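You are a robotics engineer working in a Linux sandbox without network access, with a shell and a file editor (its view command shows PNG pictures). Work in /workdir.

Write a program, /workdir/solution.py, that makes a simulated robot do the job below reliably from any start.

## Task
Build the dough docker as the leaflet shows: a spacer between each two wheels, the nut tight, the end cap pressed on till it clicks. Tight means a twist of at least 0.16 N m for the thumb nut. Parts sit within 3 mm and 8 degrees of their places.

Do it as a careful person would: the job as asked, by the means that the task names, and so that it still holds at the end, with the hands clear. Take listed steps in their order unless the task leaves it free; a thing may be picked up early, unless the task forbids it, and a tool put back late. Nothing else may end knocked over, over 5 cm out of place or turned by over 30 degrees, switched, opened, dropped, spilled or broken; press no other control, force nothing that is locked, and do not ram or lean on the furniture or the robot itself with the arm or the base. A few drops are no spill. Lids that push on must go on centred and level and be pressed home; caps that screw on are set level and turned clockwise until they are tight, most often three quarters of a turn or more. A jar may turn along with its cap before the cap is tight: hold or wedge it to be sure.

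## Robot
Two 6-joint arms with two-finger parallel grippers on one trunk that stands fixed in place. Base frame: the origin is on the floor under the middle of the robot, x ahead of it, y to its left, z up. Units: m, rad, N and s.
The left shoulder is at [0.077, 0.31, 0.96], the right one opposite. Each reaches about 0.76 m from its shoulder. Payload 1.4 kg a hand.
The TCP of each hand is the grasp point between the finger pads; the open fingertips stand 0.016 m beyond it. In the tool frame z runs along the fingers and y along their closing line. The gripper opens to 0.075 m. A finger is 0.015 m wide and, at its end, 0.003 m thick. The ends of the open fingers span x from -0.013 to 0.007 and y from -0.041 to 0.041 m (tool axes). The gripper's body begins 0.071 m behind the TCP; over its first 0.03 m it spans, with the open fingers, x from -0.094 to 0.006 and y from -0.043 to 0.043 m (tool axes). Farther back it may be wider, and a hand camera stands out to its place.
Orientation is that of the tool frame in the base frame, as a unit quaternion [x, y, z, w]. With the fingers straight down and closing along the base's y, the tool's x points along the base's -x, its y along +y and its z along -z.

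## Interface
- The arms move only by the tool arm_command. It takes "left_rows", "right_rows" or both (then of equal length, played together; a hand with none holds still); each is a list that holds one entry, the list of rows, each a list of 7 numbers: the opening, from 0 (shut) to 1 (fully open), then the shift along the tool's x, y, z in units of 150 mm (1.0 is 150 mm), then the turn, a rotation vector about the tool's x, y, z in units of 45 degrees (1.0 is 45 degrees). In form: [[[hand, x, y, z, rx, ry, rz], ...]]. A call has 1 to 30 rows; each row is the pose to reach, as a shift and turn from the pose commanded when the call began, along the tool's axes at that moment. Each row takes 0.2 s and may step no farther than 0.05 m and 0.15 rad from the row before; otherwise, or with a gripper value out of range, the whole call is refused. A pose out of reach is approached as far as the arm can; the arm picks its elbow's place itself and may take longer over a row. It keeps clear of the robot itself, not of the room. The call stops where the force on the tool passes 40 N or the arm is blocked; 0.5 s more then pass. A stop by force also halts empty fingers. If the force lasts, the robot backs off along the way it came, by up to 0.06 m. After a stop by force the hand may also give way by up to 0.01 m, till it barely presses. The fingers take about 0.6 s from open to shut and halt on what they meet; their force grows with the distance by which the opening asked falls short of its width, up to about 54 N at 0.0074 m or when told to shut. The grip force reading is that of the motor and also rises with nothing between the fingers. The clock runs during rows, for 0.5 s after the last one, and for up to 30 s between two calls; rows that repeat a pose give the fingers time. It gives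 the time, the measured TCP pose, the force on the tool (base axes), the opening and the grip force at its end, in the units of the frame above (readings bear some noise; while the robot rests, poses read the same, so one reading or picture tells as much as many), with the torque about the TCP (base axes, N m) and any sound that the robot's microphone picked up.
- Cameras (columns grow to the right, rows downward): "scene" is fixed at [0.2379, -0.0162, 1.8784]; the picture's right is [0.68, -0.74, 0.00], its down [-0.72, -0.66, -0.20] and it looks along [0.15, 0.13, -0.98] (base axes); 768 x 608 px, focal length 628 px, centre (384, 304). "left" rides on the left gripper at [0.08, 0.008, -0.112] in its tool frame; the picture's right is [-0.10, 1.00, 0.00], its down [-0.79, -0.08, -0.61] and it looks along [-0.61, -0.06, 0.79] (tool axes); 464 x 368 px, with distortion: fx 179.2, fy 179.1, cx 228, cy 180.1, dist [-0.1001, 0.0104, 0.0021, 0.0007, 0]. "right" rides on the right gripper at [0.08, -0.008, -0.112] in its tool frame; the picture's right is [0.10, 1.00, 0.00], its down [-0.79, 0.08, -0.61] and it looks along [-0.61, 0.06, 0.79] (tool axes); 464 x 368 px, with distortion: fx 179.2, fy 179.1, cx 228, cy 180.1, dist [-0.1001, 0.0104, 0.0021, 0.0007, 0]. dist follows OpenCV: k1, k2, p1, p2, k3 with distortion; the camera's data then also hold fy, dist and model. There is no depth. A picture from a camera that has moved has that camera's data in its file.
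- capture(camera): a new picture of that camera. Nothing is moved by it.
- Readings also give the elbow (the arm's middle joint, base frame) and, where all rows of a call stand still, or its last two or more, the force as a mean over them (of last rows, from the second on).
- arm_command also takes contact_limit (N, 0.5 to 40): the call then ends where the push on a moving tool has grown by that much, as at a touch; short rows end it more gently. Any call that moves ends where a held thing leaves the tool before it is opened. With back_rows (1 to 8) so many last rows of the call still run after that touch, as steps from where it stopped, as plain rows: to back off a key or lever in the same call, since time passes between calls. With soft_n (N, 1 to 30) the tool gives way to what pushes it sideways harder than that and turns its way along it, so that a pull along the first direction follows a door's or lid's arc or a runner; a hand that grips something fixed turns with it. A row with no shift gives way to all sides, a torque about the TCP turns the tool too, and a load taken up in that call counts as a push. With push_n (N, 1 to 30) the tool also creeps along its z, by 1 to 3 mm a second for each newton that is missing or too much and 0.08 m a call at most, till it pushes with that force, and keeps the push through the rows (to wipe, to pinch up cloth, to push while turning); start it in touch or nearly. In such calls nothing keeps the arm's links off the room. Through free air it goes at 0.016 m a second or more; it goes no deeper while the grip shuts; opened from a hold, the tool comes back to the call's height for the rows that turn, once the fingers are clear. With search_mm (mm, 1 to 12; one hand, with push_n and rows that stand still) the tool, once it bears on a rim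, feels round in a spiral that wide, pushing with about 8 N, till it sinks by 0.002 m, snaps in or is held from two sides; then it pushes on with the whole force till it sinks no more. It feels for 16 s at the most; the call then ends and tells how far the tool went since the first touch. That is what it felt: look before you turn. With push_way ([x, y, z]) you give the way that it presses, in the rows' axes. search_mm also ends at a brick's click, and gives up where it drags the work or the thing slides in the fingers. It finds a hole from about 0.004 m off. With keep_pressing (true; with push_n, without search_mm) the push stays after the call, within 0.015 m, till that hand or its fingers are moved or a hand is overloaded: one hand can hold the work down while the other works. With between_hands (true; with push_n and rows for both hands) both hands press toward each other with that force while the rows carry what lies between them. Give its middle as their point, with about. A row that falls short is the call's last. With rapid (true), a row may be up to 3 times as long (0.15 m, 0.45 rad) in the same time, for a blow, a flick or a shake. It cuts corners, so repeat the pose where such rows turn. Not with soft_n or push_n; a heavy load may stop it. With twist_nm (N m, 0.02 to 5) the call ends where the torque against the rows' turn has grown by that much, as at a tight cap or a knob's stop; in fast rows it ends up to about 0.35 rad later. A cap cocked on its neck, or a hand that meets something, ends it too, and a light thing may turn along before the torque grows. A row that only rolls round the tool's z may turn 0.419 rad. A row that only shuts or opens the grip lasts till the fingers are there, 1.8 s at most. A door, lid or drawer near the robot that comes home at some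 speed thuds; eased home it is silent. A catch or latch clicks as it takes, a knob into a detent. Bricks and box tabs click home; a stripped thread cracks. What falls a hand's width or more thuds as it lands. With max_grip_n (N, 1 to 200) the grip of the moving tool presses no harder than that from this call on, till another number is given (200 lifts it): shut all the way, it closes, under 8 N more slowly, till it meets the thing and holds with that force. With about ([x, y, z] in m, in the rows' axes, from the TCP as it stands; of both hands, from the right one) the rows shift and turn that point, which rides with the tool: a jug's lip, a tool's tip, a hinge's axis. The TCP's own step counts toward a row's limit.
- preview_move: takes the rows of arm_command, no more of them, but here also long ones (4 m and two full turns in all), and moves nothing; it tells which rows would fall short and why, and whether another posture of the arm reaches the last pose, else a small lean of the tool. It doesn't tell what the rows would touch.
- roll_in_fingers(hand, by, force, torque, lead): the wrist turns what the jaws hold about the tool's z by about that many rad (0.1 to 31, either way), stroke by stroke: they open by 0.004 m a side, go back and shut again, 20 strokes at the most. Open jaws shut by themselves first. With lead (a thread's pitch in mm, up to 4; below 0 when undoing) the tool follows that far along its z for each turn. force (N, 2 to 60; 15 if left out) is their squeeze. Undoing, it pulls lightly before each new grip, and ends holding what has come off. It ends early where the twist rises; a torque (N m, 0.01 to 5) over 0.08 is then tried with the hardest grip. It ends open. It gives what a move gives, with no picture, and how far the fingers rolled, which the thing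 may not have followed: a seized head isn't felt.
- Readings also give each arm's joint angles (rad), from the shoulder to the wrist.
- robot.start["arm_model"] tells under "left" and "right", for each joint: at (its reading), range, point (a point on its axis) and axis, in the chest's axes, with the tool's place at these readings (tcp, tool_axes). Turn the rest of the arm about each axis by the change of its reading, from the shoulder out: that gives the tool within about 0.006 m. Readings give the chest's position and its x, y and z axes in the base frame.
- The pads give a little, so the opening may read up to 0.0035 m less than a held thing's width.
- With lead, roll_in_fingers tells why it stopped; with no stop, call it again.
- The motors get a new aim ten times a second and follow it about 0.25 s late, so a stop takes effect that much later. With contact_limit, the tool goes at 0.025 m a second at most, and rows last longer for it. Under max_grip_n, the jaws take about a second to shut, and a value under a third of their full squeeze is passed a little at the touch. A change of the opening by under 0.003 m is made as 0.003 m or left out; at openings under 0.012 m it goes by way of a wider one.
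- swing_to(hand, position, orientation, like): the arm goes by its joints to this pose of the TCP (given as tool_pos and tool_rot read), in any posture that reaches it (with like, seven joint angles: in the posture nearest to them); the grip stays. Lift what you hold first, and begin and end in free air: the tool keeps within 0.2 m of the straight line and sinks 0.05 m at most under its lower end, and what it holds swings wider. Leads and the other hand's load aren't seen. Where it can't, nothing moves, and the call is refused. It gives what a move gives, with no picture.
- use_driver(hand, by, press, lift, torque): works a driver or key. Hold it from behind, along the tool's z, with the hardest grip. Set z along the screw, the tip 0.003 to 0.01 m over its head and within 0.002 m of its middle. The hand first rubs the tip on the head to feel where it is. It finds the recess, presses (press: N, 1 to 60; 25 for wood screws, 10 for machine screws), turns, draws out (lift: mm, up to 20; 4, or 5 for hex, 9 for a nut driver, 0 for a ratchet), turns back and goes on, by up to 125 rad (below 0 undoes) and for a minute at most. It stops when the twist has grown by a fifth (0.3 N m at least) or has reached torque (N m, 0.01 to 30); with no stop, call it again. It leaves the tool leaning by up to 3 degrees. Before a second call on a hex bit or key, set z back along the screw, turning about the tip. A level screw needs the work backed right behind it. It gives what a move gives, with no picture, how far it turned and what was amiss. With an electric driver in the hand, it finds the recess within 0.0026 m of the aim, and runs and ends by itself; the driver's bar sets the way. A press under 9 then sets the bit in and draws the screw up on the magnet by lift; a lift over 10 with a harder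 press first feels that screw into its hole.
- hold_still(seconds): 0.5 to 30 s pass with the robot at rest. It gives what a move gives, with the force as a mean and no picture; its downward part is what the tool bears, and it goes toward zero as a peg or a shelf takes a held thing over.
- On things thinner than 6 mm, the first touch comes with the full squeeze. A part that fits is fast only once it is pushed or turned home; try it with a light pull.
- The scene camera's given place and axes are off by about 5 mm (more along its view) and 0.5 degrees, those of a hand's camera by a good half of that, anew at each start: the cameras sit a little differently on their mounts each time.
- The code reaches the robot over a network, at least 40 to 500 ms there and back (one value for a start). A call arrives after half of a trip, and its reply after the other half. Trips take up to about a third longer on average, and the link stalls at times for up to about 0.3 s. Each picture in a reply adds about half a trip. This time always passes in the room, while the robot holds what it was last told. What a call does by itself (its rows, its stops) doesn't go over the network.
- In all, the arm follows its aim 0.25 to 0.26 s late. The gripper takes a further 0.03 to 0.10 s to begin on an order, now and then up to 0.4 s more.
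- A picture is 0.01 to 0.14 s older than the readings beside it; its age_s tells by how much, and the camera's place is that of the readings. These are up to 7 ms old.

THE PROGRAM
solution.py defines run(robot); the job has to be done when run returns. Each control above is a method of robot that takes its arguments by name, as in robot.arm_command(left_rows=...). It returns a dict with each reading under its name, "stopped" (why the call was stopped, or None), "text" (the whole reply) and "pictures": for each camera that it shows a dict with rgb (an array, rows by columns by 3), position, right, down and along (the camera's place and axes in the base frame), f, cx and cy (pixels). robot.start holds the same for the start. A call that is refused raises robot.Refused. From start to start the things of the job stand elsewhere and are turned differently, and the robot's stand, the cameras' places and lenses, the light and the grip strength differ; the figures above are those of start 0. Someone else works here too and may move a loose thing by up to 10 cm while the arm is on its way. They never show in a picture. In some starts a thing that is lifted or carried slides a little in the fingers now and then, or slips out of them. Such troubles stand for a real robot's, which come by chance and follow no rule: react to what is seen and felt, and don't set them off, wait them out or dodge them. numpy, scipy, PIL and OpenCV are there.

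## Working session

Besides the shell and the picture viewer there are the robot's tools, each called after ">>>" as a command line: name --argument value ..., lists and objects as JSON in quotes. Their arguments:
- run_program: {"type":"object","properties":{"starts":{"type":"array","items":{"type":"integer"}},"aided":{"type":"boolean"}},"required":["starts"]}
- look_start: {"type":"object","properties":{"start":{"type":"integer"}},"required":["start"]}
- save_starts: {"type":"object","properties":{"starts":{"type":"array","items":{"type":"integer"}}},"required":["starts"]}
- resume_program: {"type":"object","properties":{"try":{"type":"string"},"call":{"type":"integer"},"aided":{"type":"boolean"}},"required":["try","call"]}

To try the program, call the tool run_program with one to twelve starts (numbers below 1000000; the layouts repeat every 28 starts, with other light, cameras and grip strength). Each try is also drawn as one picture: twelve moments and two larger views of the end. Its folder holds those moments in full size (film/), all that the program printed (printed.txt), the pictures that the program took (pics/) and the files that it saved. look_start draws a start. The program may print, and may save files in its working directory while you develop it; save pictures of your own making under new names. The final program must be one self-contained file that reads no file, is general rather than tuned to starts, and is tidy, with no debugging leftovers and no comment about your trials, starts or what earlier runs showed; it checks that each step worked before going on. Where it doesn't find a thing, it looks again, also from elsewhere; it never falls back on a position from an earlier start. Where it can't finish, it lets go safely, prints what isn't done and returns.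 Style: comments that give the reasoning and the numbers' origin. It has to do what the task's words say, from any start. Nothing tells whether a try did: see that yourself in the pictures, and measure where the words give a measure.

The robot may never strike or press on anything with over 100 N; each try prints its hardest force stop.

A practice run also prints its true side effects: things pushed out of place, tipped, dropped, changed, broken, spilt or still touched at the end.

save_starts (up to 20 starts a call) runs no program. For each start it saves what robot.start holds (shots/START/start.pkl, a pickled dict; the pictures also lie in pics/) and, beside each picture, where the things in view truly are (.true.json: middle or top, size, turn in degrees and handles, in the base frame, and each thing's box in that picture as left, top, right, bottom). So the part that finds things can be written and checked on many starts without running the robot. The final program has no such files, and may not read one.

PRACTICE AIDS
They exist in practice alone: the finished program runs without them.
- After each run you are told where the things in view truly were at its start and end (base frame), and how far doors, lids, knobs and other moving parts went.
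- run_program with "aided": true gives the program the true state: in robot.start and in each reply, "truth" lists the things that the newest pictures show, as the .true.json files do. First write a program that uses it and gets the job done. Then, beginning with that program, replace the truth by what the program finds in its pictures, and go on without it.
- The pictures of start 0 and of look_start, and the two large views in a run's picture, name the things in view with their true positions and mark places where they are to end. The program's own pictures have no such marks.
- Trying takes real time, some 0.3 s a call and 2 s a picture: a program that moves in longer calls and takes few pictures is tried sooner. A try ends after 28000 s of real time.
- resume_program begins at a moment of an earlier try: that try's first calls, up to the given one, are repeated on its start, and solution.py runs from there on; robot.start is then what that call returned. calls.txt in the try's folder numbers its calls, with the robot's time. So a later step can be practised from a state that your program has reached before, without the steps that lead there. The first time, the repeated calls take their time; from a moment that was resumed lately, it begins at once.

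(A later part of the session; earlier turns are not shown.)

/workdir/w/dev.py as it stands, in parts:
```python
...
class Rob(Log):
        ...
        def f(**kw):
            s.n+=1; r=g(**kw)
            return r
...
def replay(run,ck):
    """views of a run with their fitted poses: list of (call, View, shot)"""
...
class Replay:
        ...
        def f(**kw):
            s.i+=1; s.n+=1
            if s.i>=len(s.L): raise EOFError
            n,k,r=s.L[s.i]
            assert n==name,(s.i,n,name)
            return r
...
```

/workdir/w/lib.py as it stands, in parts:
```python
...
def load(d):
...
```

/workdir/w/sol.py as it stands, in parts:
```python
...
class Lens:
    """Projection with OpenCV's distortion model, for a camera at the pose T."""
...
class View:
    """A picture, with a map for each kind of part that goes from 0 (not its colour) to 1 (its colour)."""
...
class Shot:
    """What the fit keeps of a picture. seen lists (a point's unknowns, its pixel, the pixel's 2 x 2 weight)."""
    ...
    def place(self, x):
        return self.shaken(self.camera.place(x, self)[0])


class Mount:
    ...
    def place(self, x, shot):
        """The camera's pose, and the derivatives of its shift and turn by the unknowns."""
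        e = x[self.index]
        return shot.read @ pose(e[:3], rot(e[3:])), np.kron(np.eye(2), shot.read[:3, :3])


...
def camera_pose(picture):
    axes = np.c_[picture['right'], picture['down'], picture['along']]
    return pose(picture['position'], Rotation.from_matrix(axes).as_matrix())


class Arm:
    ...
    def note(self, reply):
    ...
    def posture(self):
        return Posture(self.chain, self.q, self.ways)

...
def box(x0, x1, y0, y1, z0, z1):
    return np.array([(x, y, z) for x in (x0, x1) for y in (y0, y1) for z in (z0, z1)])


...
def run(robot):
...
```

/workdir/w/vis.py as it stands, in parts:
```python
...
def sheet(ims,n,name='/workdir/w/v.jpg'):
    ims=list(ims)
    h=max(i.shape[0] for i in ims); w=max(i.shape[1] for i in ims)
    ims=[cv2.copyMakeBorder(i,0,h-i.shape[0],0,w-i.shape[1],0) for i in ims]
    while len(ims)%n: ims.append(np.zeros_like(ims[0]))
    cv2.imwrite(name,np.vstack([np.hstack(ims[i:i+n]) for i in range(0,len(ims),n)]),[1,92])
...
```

>>> run_program --starts '[3,4,9,22]'

```text
start 3: the program ran to its end; ended at 357 s after 213 calls; force stops 0; side effects: none; picture: runs/021_start3/film.png
truly, at the start (base frame, m): brass bush middle [0.599, 0.263, 0.744], turned -83.0 degrees; pin wheel middle [0.479, 0.525, 0.744], turned -11.0 degrees; blue spacer middle [0.552, 0.314, 0.744], turned -39.0 degrees; pin wheel middle [0.345, 0.567, 0.744], turned 19.0 degrees; blue spacer middle [0.524, 0.355, 0.744], turned -72.0 degrees; pin wheel middle [0.425, 0.448, 0.744], turned 25.0 degrees; blue spacer middle [0.576, 0.227, 0.744], turned 48.0 degrees; pin wheel middle [0.232, 0.502, 0.744], turned 51.0 degrees; blue spacer middle [0.493, 0.235, 0.744], turned 39.0 degrees; pin wheel middle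 [0.378, 0.319, 0.744], turned 65.0 degrees; blue spacer middle [0.445, 0.164, 0.744], turned 75.0 degrees; pin wheel middle [0.168, 0.439, 0.744], turned 73.0 degrees; blue spacer middle [0.345, 0.237, 0.744], turned 116.0 degrees; pin wheel middle [0.298, 0.416, 0.744], turned 133.0 degrees; brass bush middle [0.522, 0.142, 0.744], turned 16.0 degrees; thumb nut middle [0.588, 0.41, 0.746], turned 31.0 degrees
truly, at the end (base frame, m): brass bush middle [0.599, 0.263, 0.744], turned -83.0 degrees; pin wheel middle [0.486, 0.531, 0.744], turned -11.0 degrees; pin wheel middle [0.442, 0.371, 0.775], turned -37.0 degrees; blue spacer middle [0.524, 0.355, 0.744], turned -72.0 degrees; pin wheel middle [0.443, 0.371, 0.842], turned 72.0 degrees; blue spacer middle [0.443, 0.371, 0.85], turned 72.0 degrees; pin wheel middle [0.443, 0.371, 0.825], turned -30.0 degrees; pin wheel middle [0.442, 0.371, 0.791], turned 85.0 degrees; pin wheel middle [0.168, 0.439, 0.744], turned 73.0 degrees; pin wheel middle [0.443, 0.371, 0.808], turned 76.0 degrees; thumb nut middle [0.588, 0.41, 0.746], turned 31.0 degrees; red end cap middle [0.607, 0.322, 0.747], turned 25.0 degrees; docker frame middle [0.497, 0.426, 0.832], turned -45.0 degrees; leaflet middle [0.546, 0.692, 0.873], turned -46.0 degrees; pink box lid flap middle [0.107, 0.626, 0.741], turned to 0.0 degrees (shut 90.0, open 0.0); doughnut middle [0.211, 0.782, 0.753], turned -41.0 degrees
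truly, parts that move: pink box lid flap turns from 90 (shut) to 0 (open) degrees: 0 at the start, 0 to 0 on the way, 0 at the end
]
down [ 1.19 -0.48  1.44]
grasp off [ 1.42 -0.22  1.78] width 23.9
held px [ 0.63 -0.47] score 0.95
held [ 4.34  0.5  13.71]
   rod 0.07 of 0.54
   rod 0.15 of 0.92
held px [0.74 0.05] score 0.95
hover [2.38 1.94 0.36] off [2.32 2.   0.36] axle [428.23 372.41]
   rod -0.20 of 0.44
   rod 0.37 of 0.87
held px [0.55 0.04] score 0.97
hover [ 0.15 -1.07 -0.29] off [ 0.03 -1.17 -0.29] axle [428.32 372.53]
   rod -0.06 of 0.42
   rod -0.01 of 0.86
held px [0.67 0.07] score 0.96
hover [-0.91  0.3   0.65] off [-0.91  0.27  0.65] axle [428.32 372.56]
peck [-1.4  0. ] [ 1.03 -1.03 -0.63]
step [ 3.33 -2.96  5.13]
   top spacer 0.97
   rod -0.04 of 0.91
   rod -0.22 of 1.71
   rod 0.06 of 0.51
   rod 0.31 of 1.00
   top spacer 0.97
CK s9 call 170
--- wheel left [0.47 0.53 0.74] [-11.3   40.    11.14] t 279.2
over [-0.16  0.32  2.14]
down [-0.38 -0.24 -1.51]
bad width 0.0426
--- wheel left [0.41 0.45 0.74] [-46.18  40.    11.14] t 288.9
over [ 1.29  1.63 -1.63]
down [-0.04  0.81  0.14]
grasp off [1.39 0.38 2.32] width 31.3
held px [-0.17  0.94] score 0.96
held [ 7.12 -0.22 16.09]
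   top spacer 0.99
   rod -0.35 of 0.59
   rod 0.54 of 1.59
   rod -0.16 of 0.40
   rod 0.93 of 0.97
held px [-0.45  0.29] score 0.60
hover [-0.52  0.19 -0.82] off [-0.84  0.03 -0.82] axle [428.72 372.78]
peck [-1.4  0. ] [ 0.16 -0.93  1.25]
step [ 3.81 -3.24  7.68]
   rod -0.52 of 0.81
   rod 0.74 of 1.16
   face 1.00 0.02
CK s10 call 188
--- spacer left [0.56 0.23 0.74] [-8.25 35.   11.23] t 311.0
over [ 0.23 -0.14  0.96]
down [0.1  0.71 1.62]
grasp off [-0.11 -0.    2.08] width 23.5
held px [0.35 0.18] score 0.97
held [ 2.67  0.25 14.83]
   rod 0.20 of 0.54
   rod 1.03 of 1.00
held px [ 1.01 -0.08] score 0.96
hover [-0.53 -0.37  1.07] off [-0.99 -0.21  1.07] axle [429.52 373.22]
peck [-1.4  0. ] [ 0.88 -1.23 -0.5 ]
step [ 3.51 -3.11  6.93]
   top spacer 0.99
   rod 0.53 of 0.92
   rod -0.23 of 1.74
   rod -0.13 of 0.52
   rod -0.16 of 1.02
   top spacer 0.99
CK s11 call 201
--- wheel left [0.47 0.53 0.74] [25.04 50.   11.17] t 332.8
   top spacer 0.00
! target unseen
--- wheel left [0.47 0.53 0.74] [25.04 50.   11.17] t 337.2
   top spacer 0.00
! target unseen
--- wheel left [0.47 0.53 0.74] [25.04 50.   11.17] t 341.1
   top spacer 0.00
! target unseen
! no plan wheel [array([0.15, 0.44, 0.74])]
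--- wheel left [0.47 0.53 0.74] [25.26 50.   11.17] t 348.6
   top spacer 0.00
! target unseen
! no plan wheel [array([0.15, 0.44, 0.74])]
! NOT FINISHED Unfinished('no wheel could be picked up')

start 4: the program ran to its end; ended at 992 s after 512 calls; force stops 0; side effects: none; picture: runs/021_start4/film.png
truly, at the start (base frame, m): brass bush middle [0.376, 0.029, 0.744], turned 170.0 degrees; pin wheel middle [0.643, 0.226, 0.744], turned -79.0 degrees; blue spacer middle [0.61, -0.009, 0.744], turned -25.0 degrees; pin wheel middle [0.554, 0.26, 0.744], turned -39.0 degrees; blue spacer middle [0.507, -0.064, 0.744], turned 115.0 degrees; pin wheel middle [0.582, 0.117, 0.744], turned -9.0 degrees; blue spacer middle [0.491, 0.0, 0.744], turned 0.0 degrees; pin wheel middle [0.465, 0.259, 0.744], turned -2.0 degrees; blue spacer middle [0.502, -0.137, 0.744], turned 18.0 degrees; pin wheel middle [0.489, 0.138, 0.744], turned 16.0 degrees; blue spacer middle [0.426, 0.014, 0.744], turned 22.0 degrees; pin wheel middle [0.373, 0.264, 0.744], turned 36.0 degrees; blue spacer middle [0.393, -0.093, 0.744], turned 35.0 degrees; pin wheel middle [0.372, 0.153, 0.744], turned 75.0 degrees; brass bush middle [0.57, -0.184, 0.744], turned -1.0 degrees; thumb nut middle [0.588, -0.077, 0.746], turned 8.0 degrees
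truly, at the end (base frame, m): pin wheel middle [0.521, 0.048, 0.858], turned -97.0 degrees; blue spacer middle [0.521, 0.048, 0.867], turned 2.0 degrees; pin wheel middle [0.521, 0.048, 0.841], turned -64.0 degrees; pin wheel middle [0.521, 0.048, 0.875], turned 47.0 degrees; blue spacer middle [0.521, 0.048, 0.85], turned -7.0 degrees; pin wheel middle [0.521, 0.048, 0.808], turned -22.0 degrees; pin wheel middle [0.521, 0.048, 0.825], turned 9.0 degrees; pin wheel middle [0.521, 0.048, 0.774], turned 10.0 degrees; pin wheel middle [0.521, 0.048, 0.791], turned 83.0 degrees; brass bush middle [0.521, 0.048, 0.884], turned 59.0 degrees; thumb nut middle [0.521, 0.048, 0.895], turned 25.0 degrees; red end cap middle [0.521, 0.048, 0.911], turned -30.0 degrees; pink box right lid wing middle [0.376, 0.561, 0.741], turned to 0.0 degrees (shut 90.0, open 0.0); cooling rack middle [0.59, -0.48, 0.879], turned -90.0 degrees; pink box lid flap middle [0.468, 0.467, 0.741], turned to 0.0 degrees (shut 90.0, open 0.0); pink box lid middle [0.468, 0.564, 0.741], turned to 0.0 degrees (shut 90.0, open 0.0)
truly, parts that move: pink box right lid wing turns from 90 (shut) to 0 (open) degrees: 0 at the start, 0 to 0 on the way, 0 at the end; pink box lid flap turns from 90 (shut) to 0 (open) degrees: 0 at the start, 0 to 0 on the way, 0 at the end; pink box lid turns from 90 (shut) to 0 (open) degrees: 0 at the start, 0 to 0 on the way, 0 at the end
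turn 120 w 28.8 [-1.39 -2.28  0.01] [-0.02 -0.03  0.06] None 
back [-0.13  0.46 -0.67]
turn 120 w 28.8 [-1.59 -1.92 -1.36] [0.04 0.01 0.09] None 
back [ 0.13  0.4  -0.14]
turn 120 w 28.8 [-1.16 -2.04 -1.44] [0.02 0.   0.1 ] None 
back [-0.06 -0.04 -0.73]
turn 120 w 28.8 [-0.89 -2.35 -1.54] [0.   0.02 0.1 ] None 
back [-0.22  0.89 -0.61]
turn 120 w 28.8 [-0.38 -1.63 -0.62] [ 0.01 -0.11  0.1 ] None 
back [-0.8   1.72 -0.66]
turn 120 w 28.8 [-1.1  -0.66 -0.69] [-0.04  0.    0.09] None 
back [-0.6   0.57 -0.77]
turn 120 w 28.8 [-0.3  -1.92 -1.41] [ 0.03 -0.01  0.09] None 
back [ 0.45  1.17 -1.26]
turn 120 w 28.8 [-0.32 -1.92 -1.88] [-0.04  0.03  0.09] None 
back [ 0.23  0.27 -1.06]
turn 120 w 28.8 [-0.05 -1.55 -1.38] [ 0.03 -0.06  0.07] None 
back [ 0.71  0.85 -0.84]
turn 120 w 28.8 [ 0.35 -2.58 -1.66] [-0.04 -0.02  0.06] None 
back [ 0.69  1.11 -1.22]
turn 120 w 28.8 [-0.47 -1.64 -1.62] [0.01 0.05 0.11] None 
back [ 0.07  1.44 -1.48]
turn 115 w 28.8 [-0.59  0.7   0.35] [ 0.08  0.   -0.1 ] stopped in row 15 (left hand): the torque grew by the amount asked; the commanded pose is now the measured one 
   top nut 0.90
   rod -0.92 of 0.95
   rod -1.60 of 1.81
back [-0.6  -1.59 -7.  ]
turn 18 w 28.4 [-2.48 -0.69 -7.42] [ 0.01 -0.11 -0.32] stopped in row 3 (left hand): the torque grew by the amount asked; the commanded pose is now the measured one 
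   top nut 0.86
   rod 0.57 of 1.01
   rod -1.73 of 1.85
   top nut 0.85
   top nut 0.91
   rod 1.48 of 0.98
   rod -1.14 of 1.59
   top nut 0.91
seen [True, True]
CK tight call 484
--- cap right [ 0.55 -0.02  0.75] [53.66 47.   36.7 ] t 707.2
over [-5.92 -2.79 -2.41]
over [ 1.22 -0.86 -0.55]
down [0.98 1.6  2.59]
grasp off [0.31 0.72 0.66] width 14.8
held px [-0.56 -0.11] score 0.88
held [ 1.3  -0.44 10.91]
   top nut 0.89
   rod 0.03 of 0.73
   rod -0.09 of 1.57
held px [-0.02 -1.32] score 0.84
hover [-1.48 -0.42  7.73] off [-1.47 -0.4   7.73] axle [526.08  47.32]
peck [-1.6  0. ] [1.04 1.22 1.44]
press [0. 0. 0.] [-6.2 -4.9  0.7] 
press [-0.11  2.74 -0.35] [0.9 3.  4.2] 
press [ 1.1   2.08 -0.32] [-0.6 -0.3  3.9] 
press [ 1.21  2.54 -0.74] [-3.2 -1.2  4.5] 
press [ 0.82  2.39 -1.27] [-4.2 -2.2  4.1] 
press [ 1.19  1.85 -1.34] [-1.7 -0.2  6.9] 
press [ 1.38  1.95 -1.64] [-2.1  0.3  7. ] 
press [ 1.48  2.22 -1.76] [-7.3 -2.8  5.5] 
press [ 1.89  3.52 -2.29] [-2.4 -0.3  8.3] 
press [ 1.9   3.32 -2.46] [-5.6 -2.6  7. ] snap
   top cap 0.92
   rod -2.10 of 0.96
   rod -3.64 of 1.72
   top cap 0.92
CK s17 call 511
BUILT 17

start 9: the program ran to its end; ended at 620 s after 370 calls; force stops 0; side effects: none; picture: runs/021_start9/film.png
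truly, at the start (base frame, m): brass bush middle [0.525, 0.057, 0.744], turned 160.0 degrees; pin wheel middle [0.583, 0.275, 0.744], turned -93.0 degrees; blue spacer middle [0.485, -0.049, 0.744], turned -27.0 degrees; pin wheel middle [0.502, 0.361, 0.744], turned -54.0 degrees; blue spacer middle [0.546, 0.006, 0.744], turned -27.0 degrees; pin wheel middle [0.397, 0.148, 0.744], turned -21.0 degrees; blue spacer middle [0.45, 0.048, 0.744], turned -20.0 degrees; pin wheel middle [0.415, 0.359, 0.744], turned -2.0 degrees; blue spacer middle [0.417, -0.017, 0.744], turned 5.0 degrees; pin wheel middle [0.486, 0.248, 0.744], turned 12.0 degrees; blue spacer middle [0.323, -0.004, 0.744], turned 68.0 degrees; pin wheel middle [0.323, 0.367, 0.744], turned 48.0 degrees; blue spacer middle [0.316, 0.067, 0.744], turned 19.0 degrees; pin wheel middle [0.345, 0.257, 0.744], turned 49.0 degrees; brass bush middle [0.576, -0.045, 0.744], turned 108.0 degrees; thumb nut middle [0.59, 0.092, 0.746], turned -18.0 degrees
truly, at the end (base frame, m): brass bush middle [0.475, 0.149, 0.884], turned 167.0 degrees; pin wheel middle [0.475, 0.149, 0.875], turned -94.0 degrees; pin wheel middle [0.475, 0.149, 0.842], turned -92.0 degrees; pin wheel middle [0.475, 0.15, 0.791], turned -28.0 degrees; pin wheel middle [0.475, 0.149, 0.825], turned -24.0 degrees; pin wheel middle [0.475, 0.15, 0.858], turned 16.0 degrees; pin wheel middle [0.475, 0.15, 0.774], turned 14.0 degrees; pin wheel middle [0.475, 0.149, 0.808], turned 43.0 degrees; thumb nut middle [0.59, 0.091, 0.746], turned -19.0 degrees; red end cap middle [0.643, -0.003, 0.747], turned 48.0 degrees; cooling rack middle [0.54, -0.38, 0.879], turned -90.0 degrees; pink box lid flap middle [0.418, 0.567, 0.741], turned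 to 0.0 degrees (shut 90.0, open 0.0); doughnut middle [0.602, 0.604, 0.753], turned -86.0 degrees; docker frame middle [0.552, 0.149, 0.832], turned -91.0 degrees
truly, parts that move: pink box lid flap turns from 90 (shut) to 0 (open) degrees: 0 at the start, 0 to 0 on the way, 0 at the end
-1.16] off [-0.33 -1.92 -1.16] axle [471.53 142.63]
   top bush 0.87
   rod 0.13 of 0.59
   rod 0.37 of 1.70
   rod 0.03 of 0.48
held px [ 0.06 -0.2 ] score 0.78
hover [ 0.36 -0.09  1.88] off [ 0.27 -0.05  1.88] axle [471.62 142.66]
peck [-1.8  0. ] [4.08 0.82 7.94]
   top bush 0.89
   rod 0.13 of 0.91
   rod -1.62 of 1.81
   rod 0.07 of 0.58
held px [ 0.18 -0.03] score 0.79
hover [-1.07  0.49  3.74] off [-0.57  0.66  3.74] axle [471.4  142.18]
peck [1.6 0. ] [5.82 0.56 6.78]
   top bush 0.87
   rod -0.01 of 0.93
   rod -0.89 of 1.87
   rod -0.34 of 0.58
held px [ 0.47 -1.08] score 0.72
hover [ 0.77  0.92 -4.71] off [ 1.1   0.76 -4.71] axle [471.06 142.05]
   top bush 0.87
   rod 0.22 of 0.61
   rod -0.15 of 1.76
   rod -0.09 of 0.49
held px [ 0.07 -0.09] score 0.78
hover [-0.34  0.45  1.42] off [-0.3   0.49  1.42] axle [471.07 142.  ]
peck [-0.8  0. ] [ 2.99 -0.9   8.  ]
   top bush 0.86
   rod -0.12 of 0.91
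   rod 0.37 of 1.84
   rod -0.55 of 0.58
held px [-0.12 -0.43] score 0.79
hover [-0.05  0.13 -0.36] off [-0.14 -0.26 -0.36] axle [470.85 142.33]
peck [-2.8  0. ] [ 3.55 -1.17  7.94]
   top bush 0.88
   rod 0.37 of 0.93
   rod -0.74 of 1.88
   rod 0.01 of 0.58
held px [ 0.16 -0.  ] score 0.81
hover [-0.05 -0.85  4.79] off [ 0.2  -0.56  4.79] axle [470.89 141.95]
peck [2.8 0. ] [5.61 0.08 7.37]
   top bush 0.87
   rod 0.05 of 0.93
   rod -1.87 of 1.90
   rod -0.24 of 0.58
held px [ 0.44 -0.98] score 0.74
hover [ 0.45  0.54 -5.9 ] off [ 1.16  0.51 -5.9 ] axle [470.39 141.45]
   top bush 0.85
   rod 0.50 of 0.61
   rod 0.53 of 1.77
   rod -0.09 of 0.49
held px [ 0.18 -0.96] score 0.77
hover [-0.99  0.05 -2.29] off [-1.14  0.17 -2.29] axle [470.59 141.48]
peck [ 0.4 -0.8] [ 2.54 -0.23  7.97]
   top bush 0.86
   rod 0.24 of 0.91
   rod 1.23 of 1.85
   rod -0.13 of 0.58
held px [ 0.23 -0.02] score 0.79
hover [1.23 0.2  3.33] off [0.8  0.27 3.33] axle [470.93 141.74]
peck [0.4 1.2] [ 4.03 -1.66  7.74]
! no plan nut []
   top bush 0.85
   rod -2.41 of 1.08
   rod 0.82 of 1.77
   rod -0.54 of 0.60
--- nut right [0.59 0.09 0.75] [72.4  47.   47.17] t 548.6
! target unseen
! no plan nut []
   top bush 0.84
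   rod -0.30 of 0.61
   rod 0.26 of 1.71
   rod -0.46 of 0.49
--- nut right [0.59 0.09 0.75] [72.43 47.   47.19] t 571.8
! target unseen
! no plan nut []
   top bush 0.83
   rod -0.10 of 0.59
   rod 0.18 of 1.67
   rod -0.45 of 0.48
--- nut right [0.59 0.09 0.75] [72.42 47.   47.2 ] t 595.4
! target unseen
! NOT FINISHED Unfinished('no nut could be picked up')

start 22: the program ran to its end; ended at 1269 s after 623 calls; force stops 0; side effects: none; picture: runs/021_start22/film.png
truly, at the start (base frame, m): brass bush middle [0.421, -0.013, 0.744], turned -151.0 degrees; pin wheel middle [0.641, 0.105, 0.744], turned -50.0 degrees; blue spacer middle [0.498, -0.195, 0.744], turned -79.0 degrees; pin wheel middle [0.57, 0.235, 0.744], turned -52.0 degrees; blue spacer middle [0.503, -0.133, 0.744], turned -4.0 degrees; pin wheel middle [0.55, 0.095, 0.744], turned 84.0 degrees; blue spacer middle [0.515, -0.241, 0.744], turned 8.0 degrees; pin wheel middle [0.477, 0.216, 0.744], turned 16.0 degrees; blue spacer middle [0.573, -0.191, 0.744], turned 45.0 degrees; pin wheel middle [0.465, 0.119, 0.744], turned 20.0 degrees; blue spacer middle [0.411, -0.219, 0.744], turned 35.0 degrees; pin wheel middle [0.372, 0.203, 0.744], turned 35.0 degrees; blue spacer middle [0.504, -0.052, 0.744], turned 146.0 degrees; pin wheel middle [0.367, 0.063, 0.744], turned 78.0 degrees; brass bush middle [0.575, -0.238, 0.744], turned -174.0 degrees; thumb nut middle [0.58, -0.097, 0.746], turned -30.0 degrees
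truly, at the end (base frame, m): pin wheel middle [0.524, -0.001, 0.875], turned -68.0 degrees; pin wheel middle [0.524, -0.001, 0.858], turned -72.0 degrees; blue spacer middle [0.524, -0.001, 0.833], turned 6.0 degrees; pin wheel middle [0.524, -0.001, 0.841], turned 69.0 degrees; pin wheel middle [0.524, -0.001, 0.808], turned 13.0 degrees; blue spacer middle [0.524, -0.001, 0.816], turned 68.0 degrees; pin wheel middle [0.524, -0.001, 0.825], turned -1.0 degrees; pin wheel middle [0.524, -0.001, 0.791], turned -6.0 degrees; blue spacer middle [0.524, -0.001, 0.867], turned 99.0 degrees; pin wheel middle [0.524, -0.001, 0.774], turned 76.0 degrees; brass bush middle [0.524, -0.001, 0.884], turned -112.0 degrees; thumb nut middle [0.524, -0.001, 0.895], turned -15.0 degrees; red end cap middle [0.524, -0.001, 0.911], turned -5.0 degrees; cooling rack middle [0.59, -0.53, 0.879], turned -90.0 degrees; doughnut middle [0.652, 0.454, 0.753], turned -86.0 degrees
truly, parts that move: pink box lid flap turns from 90 (shut) to 0 (open) degrees: 0 at the start, 0 to 0 on the way, 0 at the end; pink box right lid wing turns from 90 (shut) to 0 (open) degrees: 0 at the start, 0 to 0 on the way, 0 at the end; left steel cupboard door turns from 0 (shut) to 108 (open) degrees: 0 at the start, 0 to 0 on the way, 0 at the end; pink box right back ear turns from 90 (shut) to 0 (open) degrees: 0 at the start, 0 to 0 on the way, 0 at the end; pink box lid turns from 90 (shut) to 0 (open) degrees: 0 at the start, 0 to 0 on the way, 0 at the end
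-0.05  0.09] None 
back [-0.22  0.43 -1.07]
turn 112 w 28.3 [ 0.93 -0.67  0.62] [ 0.   -0.08  0.09] None 
back [-0.56 -0.43 -0.99]
turn 112 w 28.7 [ 0.21  0.32 -2.51] [0.05 0.02 0.12] None 
back [-0.31 -0.11 -0.53]
turn 112 w 29.0 [ 0.32 -2.69 -1.83] [ 0.06 -0.06  0.03] None 
back [-0.87 -0.69  0.49]
turn 112 w 28.7 [-0.52 -1.31 -0.24] [ 0.04 -0.11  0.08] None 
back [ 0.1   0.55 -0.31]
turn 112 w 28.3 [ 0.77 -1.91 -1.86] [ 0.06 -0.1   0.14] None 
back [ 0.38  0.02 -0.54]
turn 112 w 28.7 [ 0.21 -1.19 -0.44] [ 0.03 -0.03  0.13] None 
back [-0.23  0.39 -1.39]
turn 112 w 29.0 [ 0.47 -1.75 -1.92] [ 0.12 -0.08  0.11] None 
back [-0.54  0.69 -0.57]
turn 112 w 28.3 [-0.01 -0.56 -0.37] [ 0.04 -0.05  0.09] None 
back [ 0.71 -0.32 -0.26]
turn 27 w 28.7 [ 0.51  1.08 -2.75] [ 0.07 -0.04 -0.06] stopped in row 5 (right hand): the torque grew by the amount asked; the commanded pose is now the measured one 
   top nut 0.89
   rod 0.45 of 0.98
   rod 1.34 of 1.75
back [-0.79 -1.7  -0.89]
turn 4 w 28.3 [-1.5   0.07  0.72] [ 0.1  -0.06 -0.16] stopped in row 3 (right hand): the torque grew by the amount asked; the commanded pose is now the measured one 
   top nut 0.92
   rod 0.16 of 0.99
   rod -1.94 of 1.83
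   top nut 0.91
   top nut 0.88
   rod 0.42 of 0.97
   rod -0.10 of 1.59
   top nut 0.88
seen [True, True]
CK tight call 595
--- cap right [ 0.55 -0.15  0.75] [16.68 35.   32.63] t 1218.4
over [ 2.53 -0.03 -0.11]
down [-0.5  -0.36  0.79]
grasp off [ 0.04 -0.87  0.48] width 15.0
held px [ 0.67 -0.3 ] score 0.84
held [ 0.62  0.48 11.05]
   top nut 0.90
   rod 0.43 of 0.67
   rod -0.63 of 1.60
held px [-0.08 -0.1 ] score 0.76
hover [-0.89 -0.45  3.51] off [-0.82 -0.26  3.51] axle [516.75  -7.8 ]
peck [-2.8  0. ] [ 1.95 -1.45  7.  ]
   top nut 0.90
   rod -0.05 of 0.94
   rod -0.33 of 1.75
held px [-0.33 -0.28] score 0.77
hover [ 0.33 -1.    1.74] off [ 0.42 -1.04  1.74] axle [516.66  -7.82]
   top nut 0.89
   rod -0.36 of 0.69
   rod -0.35 of 1.70
held px [-0.23 -0.19] score 0.76
hover [ 0.73 -0.08  1.54] off [ 0.81 -0.24  1.54] axle [516.5   -7.73]
peck [-3.6  0. ] [ 1.18 -1.16  0.47]
press [0. 0. 0.] [5.3 4.  4.5] 
press [ 0.1   0.51 -0.38] [-5.4 -2.5  2. ] 
press [-0.14  0.79 -1.34] [-4.7 -2.6  2.1] 
press [ 0.69  1.12 -1.17] [-1.5 -1.   4.1] 
press [ 0.74  1.61 -1.37] [-6.5 -3.6  5.3] 
press [ 1.24  1.88 -1.87] [2.8 4.6 8. ] 
press [ 1.38  2.89 -1.84] [-2.5 -0.9  7.3] snap
   top cap 0.93
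   rod -1.61 of 0.95
   rod -4.18 of 1.81
   top cap 0.93
CK s17 call 622
BUILT 17
```

```bash
cd /workdir/w; python cond.py $(ls ../runs | grep ^021)
```

```text
===== 021_start22  v #30 <parts {'bush': 2, 'wheel': 7, 'spacer': 6, 'nut': 1, 'cap': 1} unknowns 129>
bush r p35 t60 g(1 1 -0)..[0,0|2] s7 s7 s6 s7 s2 l2 v0.90 #52
wheel l p35 t38 g(3 0 3)..[0,0|8] px(0 3 0.73).[-0.6,0|1] s8 s3 l4 v1.00/0.00 #74
spacer r p35 t106 g(0 0 -0) px(2 -1 0.91) px(-3 -2 0.82).[0,0|8]..[-0.6,0|2] s5 s2 l3 v0.99 #96
wheel l p35 t152 g(2 0 1)...[-0.4,0|9].[0.2,0|-1] s7 v0.99/0.02 #118
spacer r p35 t198 g(1 2 1) px(-2 -1 0.81)...[-0.4,0|8].[0.2,0|8].[-1.8,0|1] s8 v0.98 #146
wheel l p35 t242 g(4 -0 2)...[0,0|-4] s7 v1.00/0.01 #164
spacer r p35 t294 g(1 1 0) px(-4 -2 0.74)...[-1.2,0|8].[-2,0|8].[0.2,0|9] px(2 0 0.75).. px(-2 0 0.75).[-3,0|8].[0,0|9]..[-3.2,0|8].[1.4,0|8]..[-1.2,0|9].[-4.4,0|9]...[-1.2,-1.2|9]
spacer r p35 t446 g(0 -0 1) px(-4 -2 0.74)..[-1.2,0|7].[-2,0|7].. px(2 0 0.77).[0.2,0|8] px(-2 0 0.73)..[-3,0|8].[0,0|8]...[-3.2,0|7].[1.4,0|7]..[-1.2,0|8]...[-4.4,0|8]..[-1.2,-1.2|1] s6 v0.99 #303
wheel l p35 t331 g(2 1 2).[0,0|-1] s7 v0.99/0.01 #317
spacer r p35 t569 g(-2 -1 1)..[-1.2,0|-2] s6 v0.99 #333
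wheel l p35 t601 g(6 -1 2)...[0,0|9]...[-0.6,0|-4] s7 v0.99/0.01 #359
spacer l p50 t680 <! target unseen>
spacer r p44 t635 g(-0 -0 0)...[-1.2,0|2] s6 v0.99 #379
wheel l p35 t693 g(4 0 2)...[-0.4,0|0] s7 v0.98/0.01 #397
spacer r p50 t731 g(0 1 2).[-1.2,0|0] s5 v0.99 #413
wheel l p35 t770 g(2 0 2)...[-0.4,0|3] s6 v1.00/0.01 #431
bush r p47 t805 g(-1 1 0).[-1.2,0|-0] s-2 l-2 v0.84 #446
nut r p35 t871 g(3 -2 1)...[-1.2,0|8].[-1.8,0|8].[0.2,0|8]...[-3,0|8]..[0.4,0|8]..[-2,0|8].[-4,0|5] s5 v0.91 #497 <stroke right 40.0 15 t 954.9> 112 111 111 111 112 112 112 112 112 112 111 112 112 112 112 112 112 112 112 27! 4! <seen [True, True]> v0.88 #595
cap r p35 t1218 g(0 -1 0).[-2.8,0|7]..[-3.6,0|0] p p p p p p pSNAP7.3 v0.93 #622 <BUILT 17>
===== 021_start3  v0.93 #17 <parts {'bush': 2, 'wheel': 6, 'spacer': 6, 'nut': 1, 'cap': 1} unknowns 123>
bush l p35 t26 g(1 -0 2).[0,0|-1] s7 s7 s6 s-1 l0 v0.91 #34
wheel l p35 t57 g(3 1 2).[0,0|9].[-0.6,0|9]..[1.4,0|9].[-1.8,0|-1] s7 s7 s7 s7 s6 v1.00/0.00 #65
spacer l p30 t107 g(-0 0 1)..[-1,0|1] s0 l-1 v0.99 #81
wheel l p35 t132 g(2 -1 2).[-1,0|1] s2 l1 v1.00/0.01 #95
spacer l p35 t156 g(-1 -0 1).[-1,0|-1] s7 v0.99 #108
wheel l p30 t178 g(4 2 2).[-1,0|0] s7 v1.00/0.02 #121
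spacer l p35 t201 g(2 0 2)..[-1,0|9].[-1.6,0|-0] s7 v0.98 #140
wheel l p30 t229 g(3 1 2).[-1.4,0|-0] s7 v1.00/0.01 #153
spacer l p35 t254 g(1 -0 2)...[-1.4,0|-1] s5 v0.97 #170
wheel l p40 t279 <bad width 0.0426>
wheel l p40 t289 g(1 0 2).[-1.4,0|1] s8 v1.00/0.02 #188
spacer l p35 t311 g(-0 -0 2).[-1.4,0|-0] s7 v0.99 #201
wheel l p50 t333 <! target unseen>
wheel l p50 t337 <! target unseen>
wheel l p50 t341 <! target unseen> <! no plan wheel [array([0.15, 0.44, 0.74])]>
wheel l p50 t349 <! target unseen> <! no plan wheel [array([0.15, 0.44, 0.74])]> <! NOT FINISHED Unfinished('no wheel could be picked up')>
===== 021_start4  v0.00 #30 <parts {'bush': 2, 'wheel': 7, 'spacer': 6, 'nut': 1, 'cap': 1} unknowns 129>
bush l p35 t34 g(1 -2 1)..[0,0|9]..[-0.6,0|8].[1.4,0|9]..[-1.8,0|3] s6 s3 l6 <! let go thud> v0.91 #66
wheel l p35 t114 g(4 0 1)..[-1,0|1] s7 s1 l1 v1.00/0.00 #83
spacer r p35 t60 g(1 0 2)...[0,0|11]..[-0.6,0|10].[1.4,0|10].[-1.8,0|9].[1.6,0|10].[-0.8,0|9]..[-2.8,0|9].[2.8,0|10].[0.4,-0.8|9].[0.4,1.2|9]
spacer l p35 t149 g(-0 -1 -0).[-1,0|9].[-1.8,0|4] s7 s4 l3 v0.99 #165
wheel l p35 t276 g(1 0 1).[-1.6,0|-1] s7 <! let go thud> v1.00/0.01 #178
spacer r p35 t244 g(0 -1 1).[0,0|9].[-0.6,0|6].[1.4,0|9].[-1.8,0|1] s7 v0.99 #204
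wheel l p35 t304 g(3 -0 1).[-1.6,0|1] s7 v1.00/0.01 #218
spacer r p35 t348 g(-0 0 1).[-1,0|4] s7 v0.99 #232
wheel l p35 t376 g(1 1 1)..[-1.6,0|1] s3 l4 v0.99/0.01 #249
spacer r p35 t404 g(1 -1 1)...[-1,0|1] s7 v0.99 #269
wheel l p35 t437 g(1 1 1).[-1.6,0|0] s7 v0.99/0.00 #283
spacer r p44 t472 g(2 1 1).[-1,0|9]..[-1.8,0|3] s6 v0.99 #305
wheel l p35 t501 g(2 1 1)...[-1.6,0|9].[-1,0|1] s6 v0.99/0.01 #327
spacer r p44 t540
spacer r p35 t586 g(1 -1 -1)...[-1.6,0|-1] s2 l4 v0.99 #348
wheel l p44 t580 g(2 -0 1)?.[-1.2,0|-0] s7 v1.00/0.00 #362
bush r p44 t622 g(1 0 -0).[-1.6,0|4] s7 v0.89 #376
nut r p35 t675 g(-0 -2 -1)...[-1.6,0|2] s2 v0.90 #393 <stroke left 40.0 16 t 652.0> 120 120 120 120 120 120 120 120 120 120 120 120 120 120 120 120 120 115! 18! <seen [True, True]> v0.91 #484
cap r p47 t707 g(0 1 1).[-1.6,0|1] p p p p p p p p p pSNAP7. v0.92 #511 <BUILT 17>
===== 021_start9  v0.92 #30 <parts {'bush': 2, 'wheel': 7, 'spacer': 6, 'nut': 1, 'cap': 1} unknowns 132>
bush l p30 t30
bush l p35 t61 g(1 1 0)..[0,0|8].[-0.6,0|-0] s6 s2 l-1 v0.91 #54
wheel l p30 t94 g(1 0 0).[-0.4,0|1] s6 s3 l1 v1.00/0.00 #69
spacer l p35 t119 g(-2 -0 -0)..[-0.4,0|8].[0.2,0|2] s3 l1 v0.99 #89
wheel l p35 t149 g(1 -0 0).[0,0|1] s6 v1.00/0.03 #102
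spacer l p35 t169 g(-1 0 1)..[0,0|9].[-0.6,0|8]..[1.4,0|9].[-1.8,0|2] s7 v0.99 #131
wheel l p35 t210 g(1 0 -1).[-1,0|0] s7 v1.00/0.02 #144
spacer l p35 t230 g(-0 1 -1).[-1,0|1] s6 v0.99 #157
wheel l p35 t250 g(1 0 -0).[-1,0|-0] s0 l-0 v1.00/0.02 #171
spacer l p35 t273 g(0 1 -0).[-1,0|1] s1 l1 v0.99 #185
wheel l p35 t296 g(2 0 -0).[-1,0|1] s1 l2 v1.00/0.01 #199
spacer l p35 t319 g(0 0 -0).[-1,0|2] s6 v0.98 #212
wheel l p35 t340 g(2 1 0).[-1,0|-0] s1 l0 v1.00/0.01 #226
spacer l p35 t362 g(1 -0 -0).[-1,0|6].[-1.6,0|2] s7 v0.99 #243
wheel l p35 t386 g(2 -1 0)...[-1.4,0|1] s2 l2 v1.00/0.02 #261
bush l p35 t412 g(0 -0 -1)...[-1.4,0|2] s6 v0.87 #278
nut r p47 t55 <! target unseen>
nut r p47 t449 <! target unseen>
nut r p47 t454 g(1 -0 -2) px(4 -0 0.78)..[0,0|8]..[-0.6,0|8].[1.4,0|7]...[-1.8,0|8].[1.6,0|7]..[-0.8,0|8].[-2.8,0|8].[2.8,0|7]..[0.4,-0.8|8].[0.4,1.2|8] <! no plan nut []>
nut r p47 t549 <! target unseen> <! no plan nut []>
nut r p47 t572 <! target unseen> <! no plan nut []>
nut r p47 t595 <! target unseen> <! NOT FINISHED Unfinished('no nut could be picked up')>
```

```bash
cd /workdir/w; cat >> dev.py <<'E'
def calls(run,items,box=(150,90,310,220),S=3,n=4):
    """crops of the first hand picture at or after each call number"""
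    L=load('/workdir/runs/'+run); out=[]
    for c in items:
        while not [k for k in L[c][2]['pictures'] if k!='scene']: c+=1
        p=list(L[c][2]['pictures'].values())[0]['rgb']
        im=cv2.resize(p[box[1]:box[3],box[0]:box[2],::-1],None,fx=S,fy=S,interpolation=cv2.INTER_CUBIC); cv2.putText(im,'%s %d'%(run[4:],c),(3,14),0,0.5,(0,0,255),1); out.append(im)
    return out
E
python - <<'E'
from dev import *
sheet(calls('021_start22',[166,170,172,178])+calls('021_start4',[88,90,93,96])+calls('021_start9',[281,283,289,291]),4)
E
grep -A45 "CK s2 " ../runs/021_start4/printed.txt | cut -c1-100
```

```text
CK s2 call 83
--- spacer right [ 0.4  -0.09  0.74] [31.61 35.   36.74] t 59.7
over [ 3.2  -2.25  3.7 ]
over [-0.69 -1.05  0.78]
down [-1.74  2.36  2.59]
grasp off [1.44 0.32 2.46] width 24.0
held px [ 0.02 -0.3 ] score 0.90
held [ 4.72 -0.   14.29]
   rod 0.36 of 0.61
   rod 0.38 of 0.80
held px [-0.6  -0.38] score 0.85
hover [0.2  0.65 1.01] off [0.05 0.92 1.01] axle [526.52  47.85]
   rod 0.09 of 0.45
   rod 0.39 of 0.84
held px [-0.53 -0.62] score 0.87
hover [-1.35 -0.09 -4.09] off [-1.44 -0.05 -4.09] axle [526.62  47.86]
   rod -0.13 of 0.42
   rod -0.07 of 0.82
held px [-0.6  -0.41] score 0.86
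hover [ 0.52  0.3  -1.54] off [ 0.55  0.23 -1.54] axle [526.56  47.9 ]
peck [0. 0.] [ 2.82  0.26 10.53]
   rod -0.05 of 0.82
   rod -0.17 of 1.07
held px [-0.57 -0.21] score 0.85
hover [ 0.75 -0.78  3.57] off [ 0.85 -0.82  3.57] axle [526.46  47.87]
   rod -0.03 of 0.46
   rod 0.55 of 0.92
held px [-0.63 -0.45] score 0.86
hover [-0.57 -0.58 -0.8 ] off [-0.78 -0.61 -0.8 ] axle [526.61  48.02]
peck [-0.6  0. ] [4.08 0.73 9.6 ]
   rod -0.24 of 0.82
   rod 0.34 of 1.11
held px [-0.56 -0.18] score 0.84
hover [0.26 0.82 1.07] off [0.07 0.61 1.07] axle [526.64  48.31]
peck [1.4 0. ] [3.27 0.59 9.71]
   rod -0.53 of 0.84
   rod 0.15 of 1.17
held px [-0.67 -0.3 ] score 0.84
hover [-0.13 -0.1  -0.9 ] off [-0.2  -0.56 -0.9 ] axle [526.41  48.72]
peck [-1.8  0. ] [1.13 0.69 8.93]
   rod 0.30 of 0.84
   rod 0.47 of 1.17
held px [-0.71 -0.31] score 0.84
hover [-0.86 -0.52 -0.37] off [-1.17 -0.28 -0.37] axle [526.81  48.71]
peck [1.6 0. ] [3.77 0.48 9.69]
   rod -0.09 of 0.84
```

View /workdir/w/v.jpg

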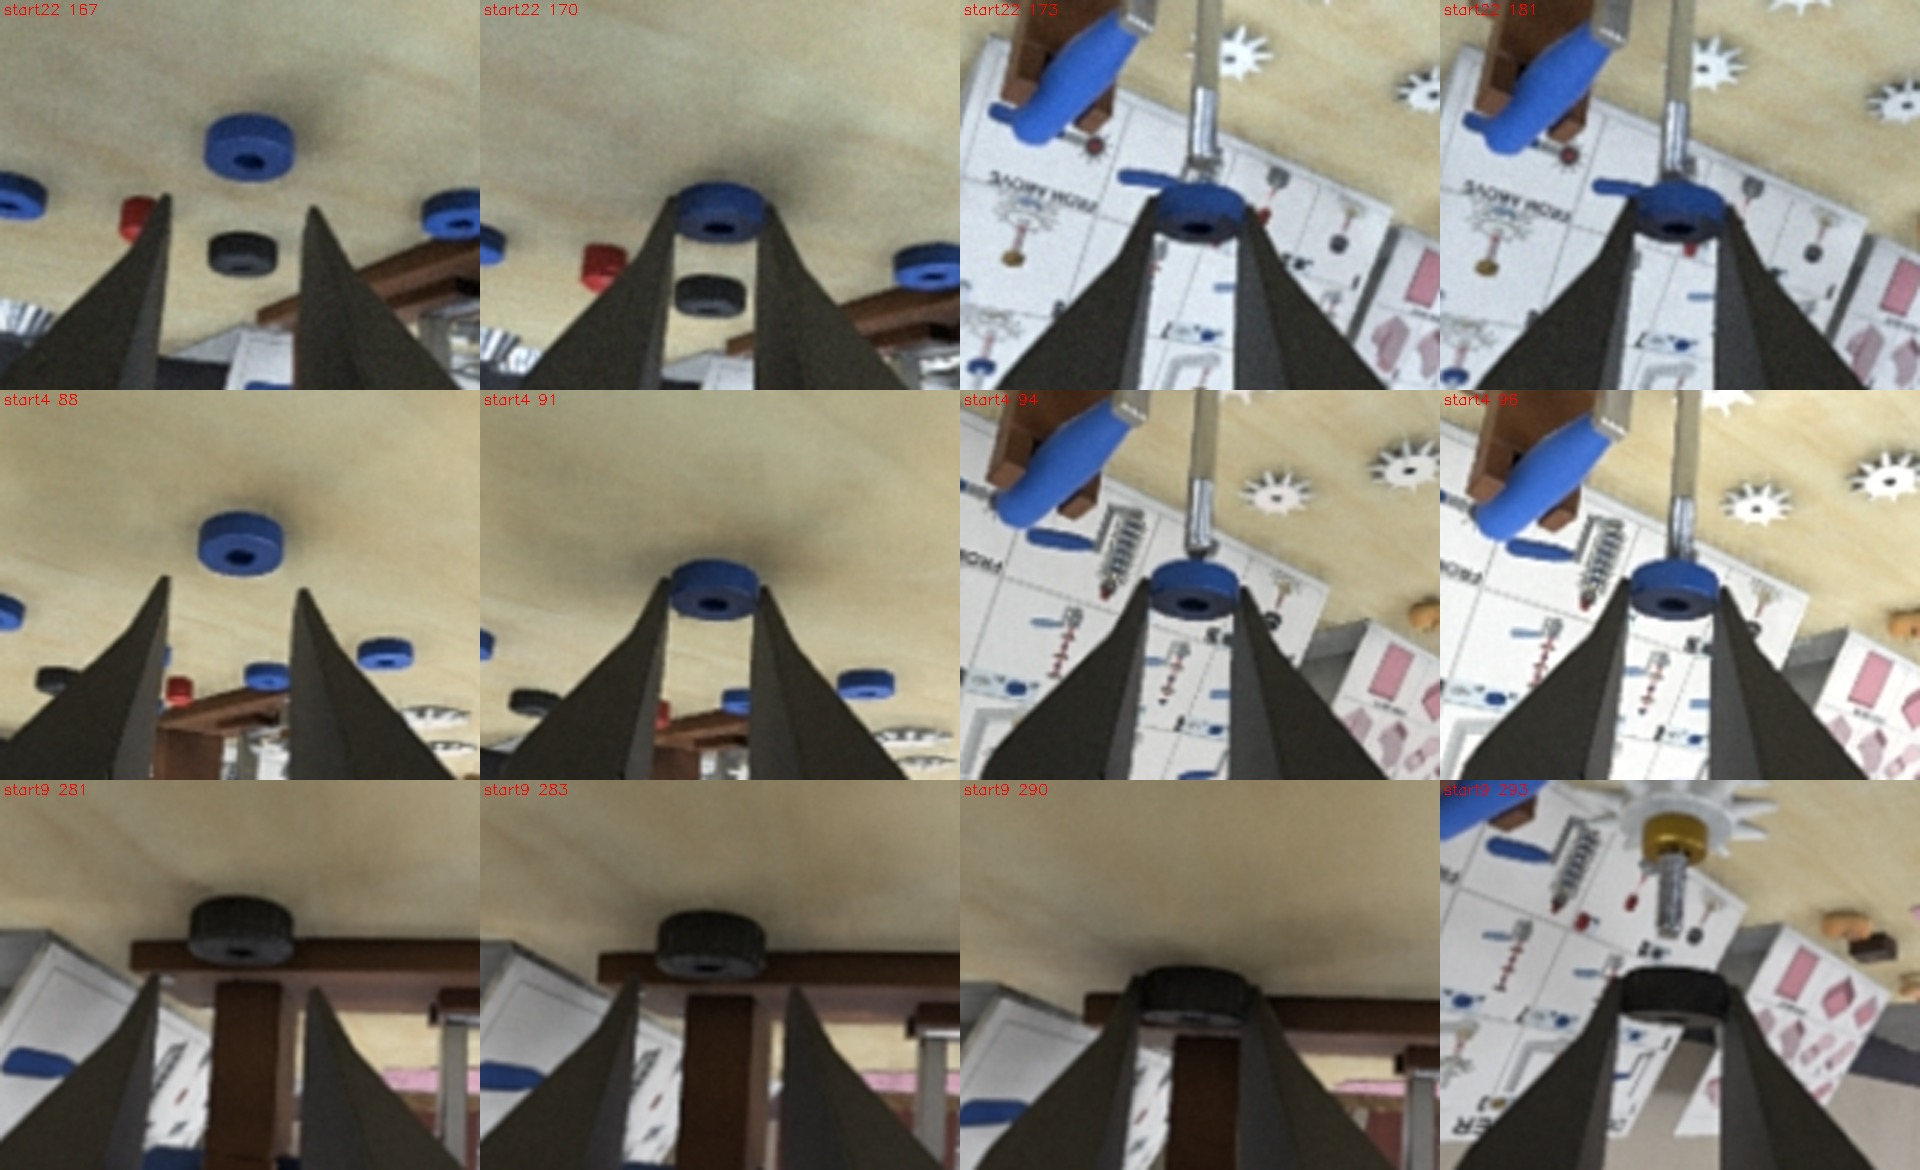

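```bash
cd /workdir/w; python - <<'E'
import re,glob
for run in sorted(glob.glob('/workdir/runs/021*')):
    rows={}
    for l in open(run+'/printed.txt'):
        n=re.findall(r'-?\d+\.?\d*(?:e-?\d+)?',l)
        if l.startswith('---'): w=l.split(); key=(w[2],w[1]); k=0
        elif l.startswith('held px'):
            if k==0: rows.setdefault(key,[]).append('%.1f,%.1f(%.0f)'%(float(n[0]),float(n[1]),100*float(n[2])))
            if k==1: rows[key][-1]+='>%.1f,%.1f(%.0f)'%(float(n[0]),float(n[1]),100*float(n[2]))
            k+=1
    print(run[-10:])
    for key in sorted(rows): print('  ',key[0][0],key[1],' '.join(rows[key]))
E
python - <<'E'
from dev import *
j,vs=replay('021_start9','021_start9_s15')
L=load('/workdir/runs/021_start9'); b=j.bench; a=b.arms['right']
ims=[]
for c in (281,290,293):
    r=L[c][2]; p=r['pictures']['right']; a.note(L[c-1][2]); s=Shot(a.errors,Lens(p),camera_pose(p),a.posture()); v=View(p,s.place(b.fit.x))
    for m in (v.maps['nut'],v.wood,(v.red+0.5),(v.blue+0.5)):
        ims.append(cv2.cvtColor(cv2.resize((np.clip(m[90:220,150:310],0,1)*255).astype('u1'),None,fx=3,fy=3),cv2.COLOR_GRAY2BGR))
sheet(ims,4)
E
```

```text
21_start22
   l wheel -0.1,1.3(97)>-0.4,1.3(66) 0.1,0.5(98)>-0.3,0.4(68) 0.6,1.3(98)>0.0,0.7(71) 0.2,0.5(98)>-0.2,0.4(66) 0.2,1.5(98)>-0.2,0.9(71) 0.1,1.1(97)>-0.7,0.6(67) -0.1,0.7(98)>0.1,1.1(73)
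   r bush 1.2,-0.3(94)>0.0,0.0(84) 0.4,-0.1(91)>0.4,0.1(77)
   r cap 0.7,-0.3(84)>-0.1,-0.1(76)
   r nut 1.2,0.8(94)>-1.1,0.0(86)
   r spacer 2.0,-1.4(91)>-2.9,-1.9(82) 1.4,0.1(86)>-2.5,-1.3(81) 0.6,0.4(80)>-4.1,-1.5(74) 1.0,0.2(82)>-3.9,-1.9(74) 1.1,-0.6(84)>-0.9,-1.3(80) 0.4,-0.9(82)>0.4,-0.5(84) 1.0,0.0(91)>-0.1,-2.0(89)
021_start3
   l bush 1.1,-0.3(95)>-0.3,-0.1(92)
   l spacer 0.4,-0.7(95)>0.3,-0.3(96) 0.5,-0.3(96)>1.0,-0.1(97) 0.7,-0.1(96)>0.7,0.1(97) 0.6,-0.5(95)>0.7,0.1(95) 0.3,0.2(97)>1.0,-0.1(96)
   l wheel 1.2,0.4(96)>-0.4,1.1(67) 0.7,0.2(97)>0.1,0.9(71) 1.0,1.1(96)>0.1,0.6(78) 1.3,0.9(97)>-0.0,0.4(77) -0.2,0.9(96)>-0.5,0.3(60)
021_start4
   l bush -0.9,-0.1(96)>0.7,0.6(92)
   l spacer -0.9,0.6(96)>-0.3,0.4(97)
   l wheel -0.4,1.9(96)>1.2,0.9(59) -1.1,0.1(97)>1.9,0.6(61) -0.5,1.2(97)>1.1,0.5(66) -0.9,0.2(97)>1.8,0.4(69) -0.8,0.2(97)>1.3,0.5(64) -0.5,0.8(97)>1.3,0.6(71) -0.9,0.5(96)
   r bush -0.6,-0.1(93)>-0.3,-1.0(89)
   r cap -0.6,-0.1(88)>-0.0,-1.3(84)
   r nut -0.2,-0.6(95)>-0.2,-0.2(86)
   r spacer 0.0,-0.3(90)>-0.6,-0.4(85) -0.6,-0.8(89)>-0.3,-1.0(84) -0.2,-0.5(87)>-0.3,-0.3(83) -0.1,-0.8(88)>-0.3,-0.9(87) 0.1,-0.9(88)>0.2,-0.5(85) -0.4,-0.4(92)>-0.2,-0.9(87)
021_start9
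   l bush -1.0,0.1(96)>-0.2,0.8(89) -1.1,0.0(94)>-0.1,0.2(89)
   l spacer -1.3,1.0(98)>0.3,0.6(99) -1.4,1.4(95)>0.3,0.8(98) -1.3,0.2(96)>0.2,0.3(97) -1.3,-0.1(97)>-0.2,0.2(98) -1.3,-0.1(96)>-0.1,0.1(97) -1.0,0.1(95)>-0.5,0.4(98)
   l wheel -1.1,0.9(96)>0.5,0.5(81) -1.5,0.8(96)>1.1,-0.4(60) -1.3,-0.2(97)>1.2,-0.5(57) -1.6,0.0(95)>1.2,-0.5(58) -1.5,0.5(96)>0.8,-0.1(59) -1.4,0.8(97)>0.9,-0.2(55) -1.5,1.2(97)>1.4,-0.3(59)
   r nut -1.9,-1.1(87)>4.1,-0.3(78)
```

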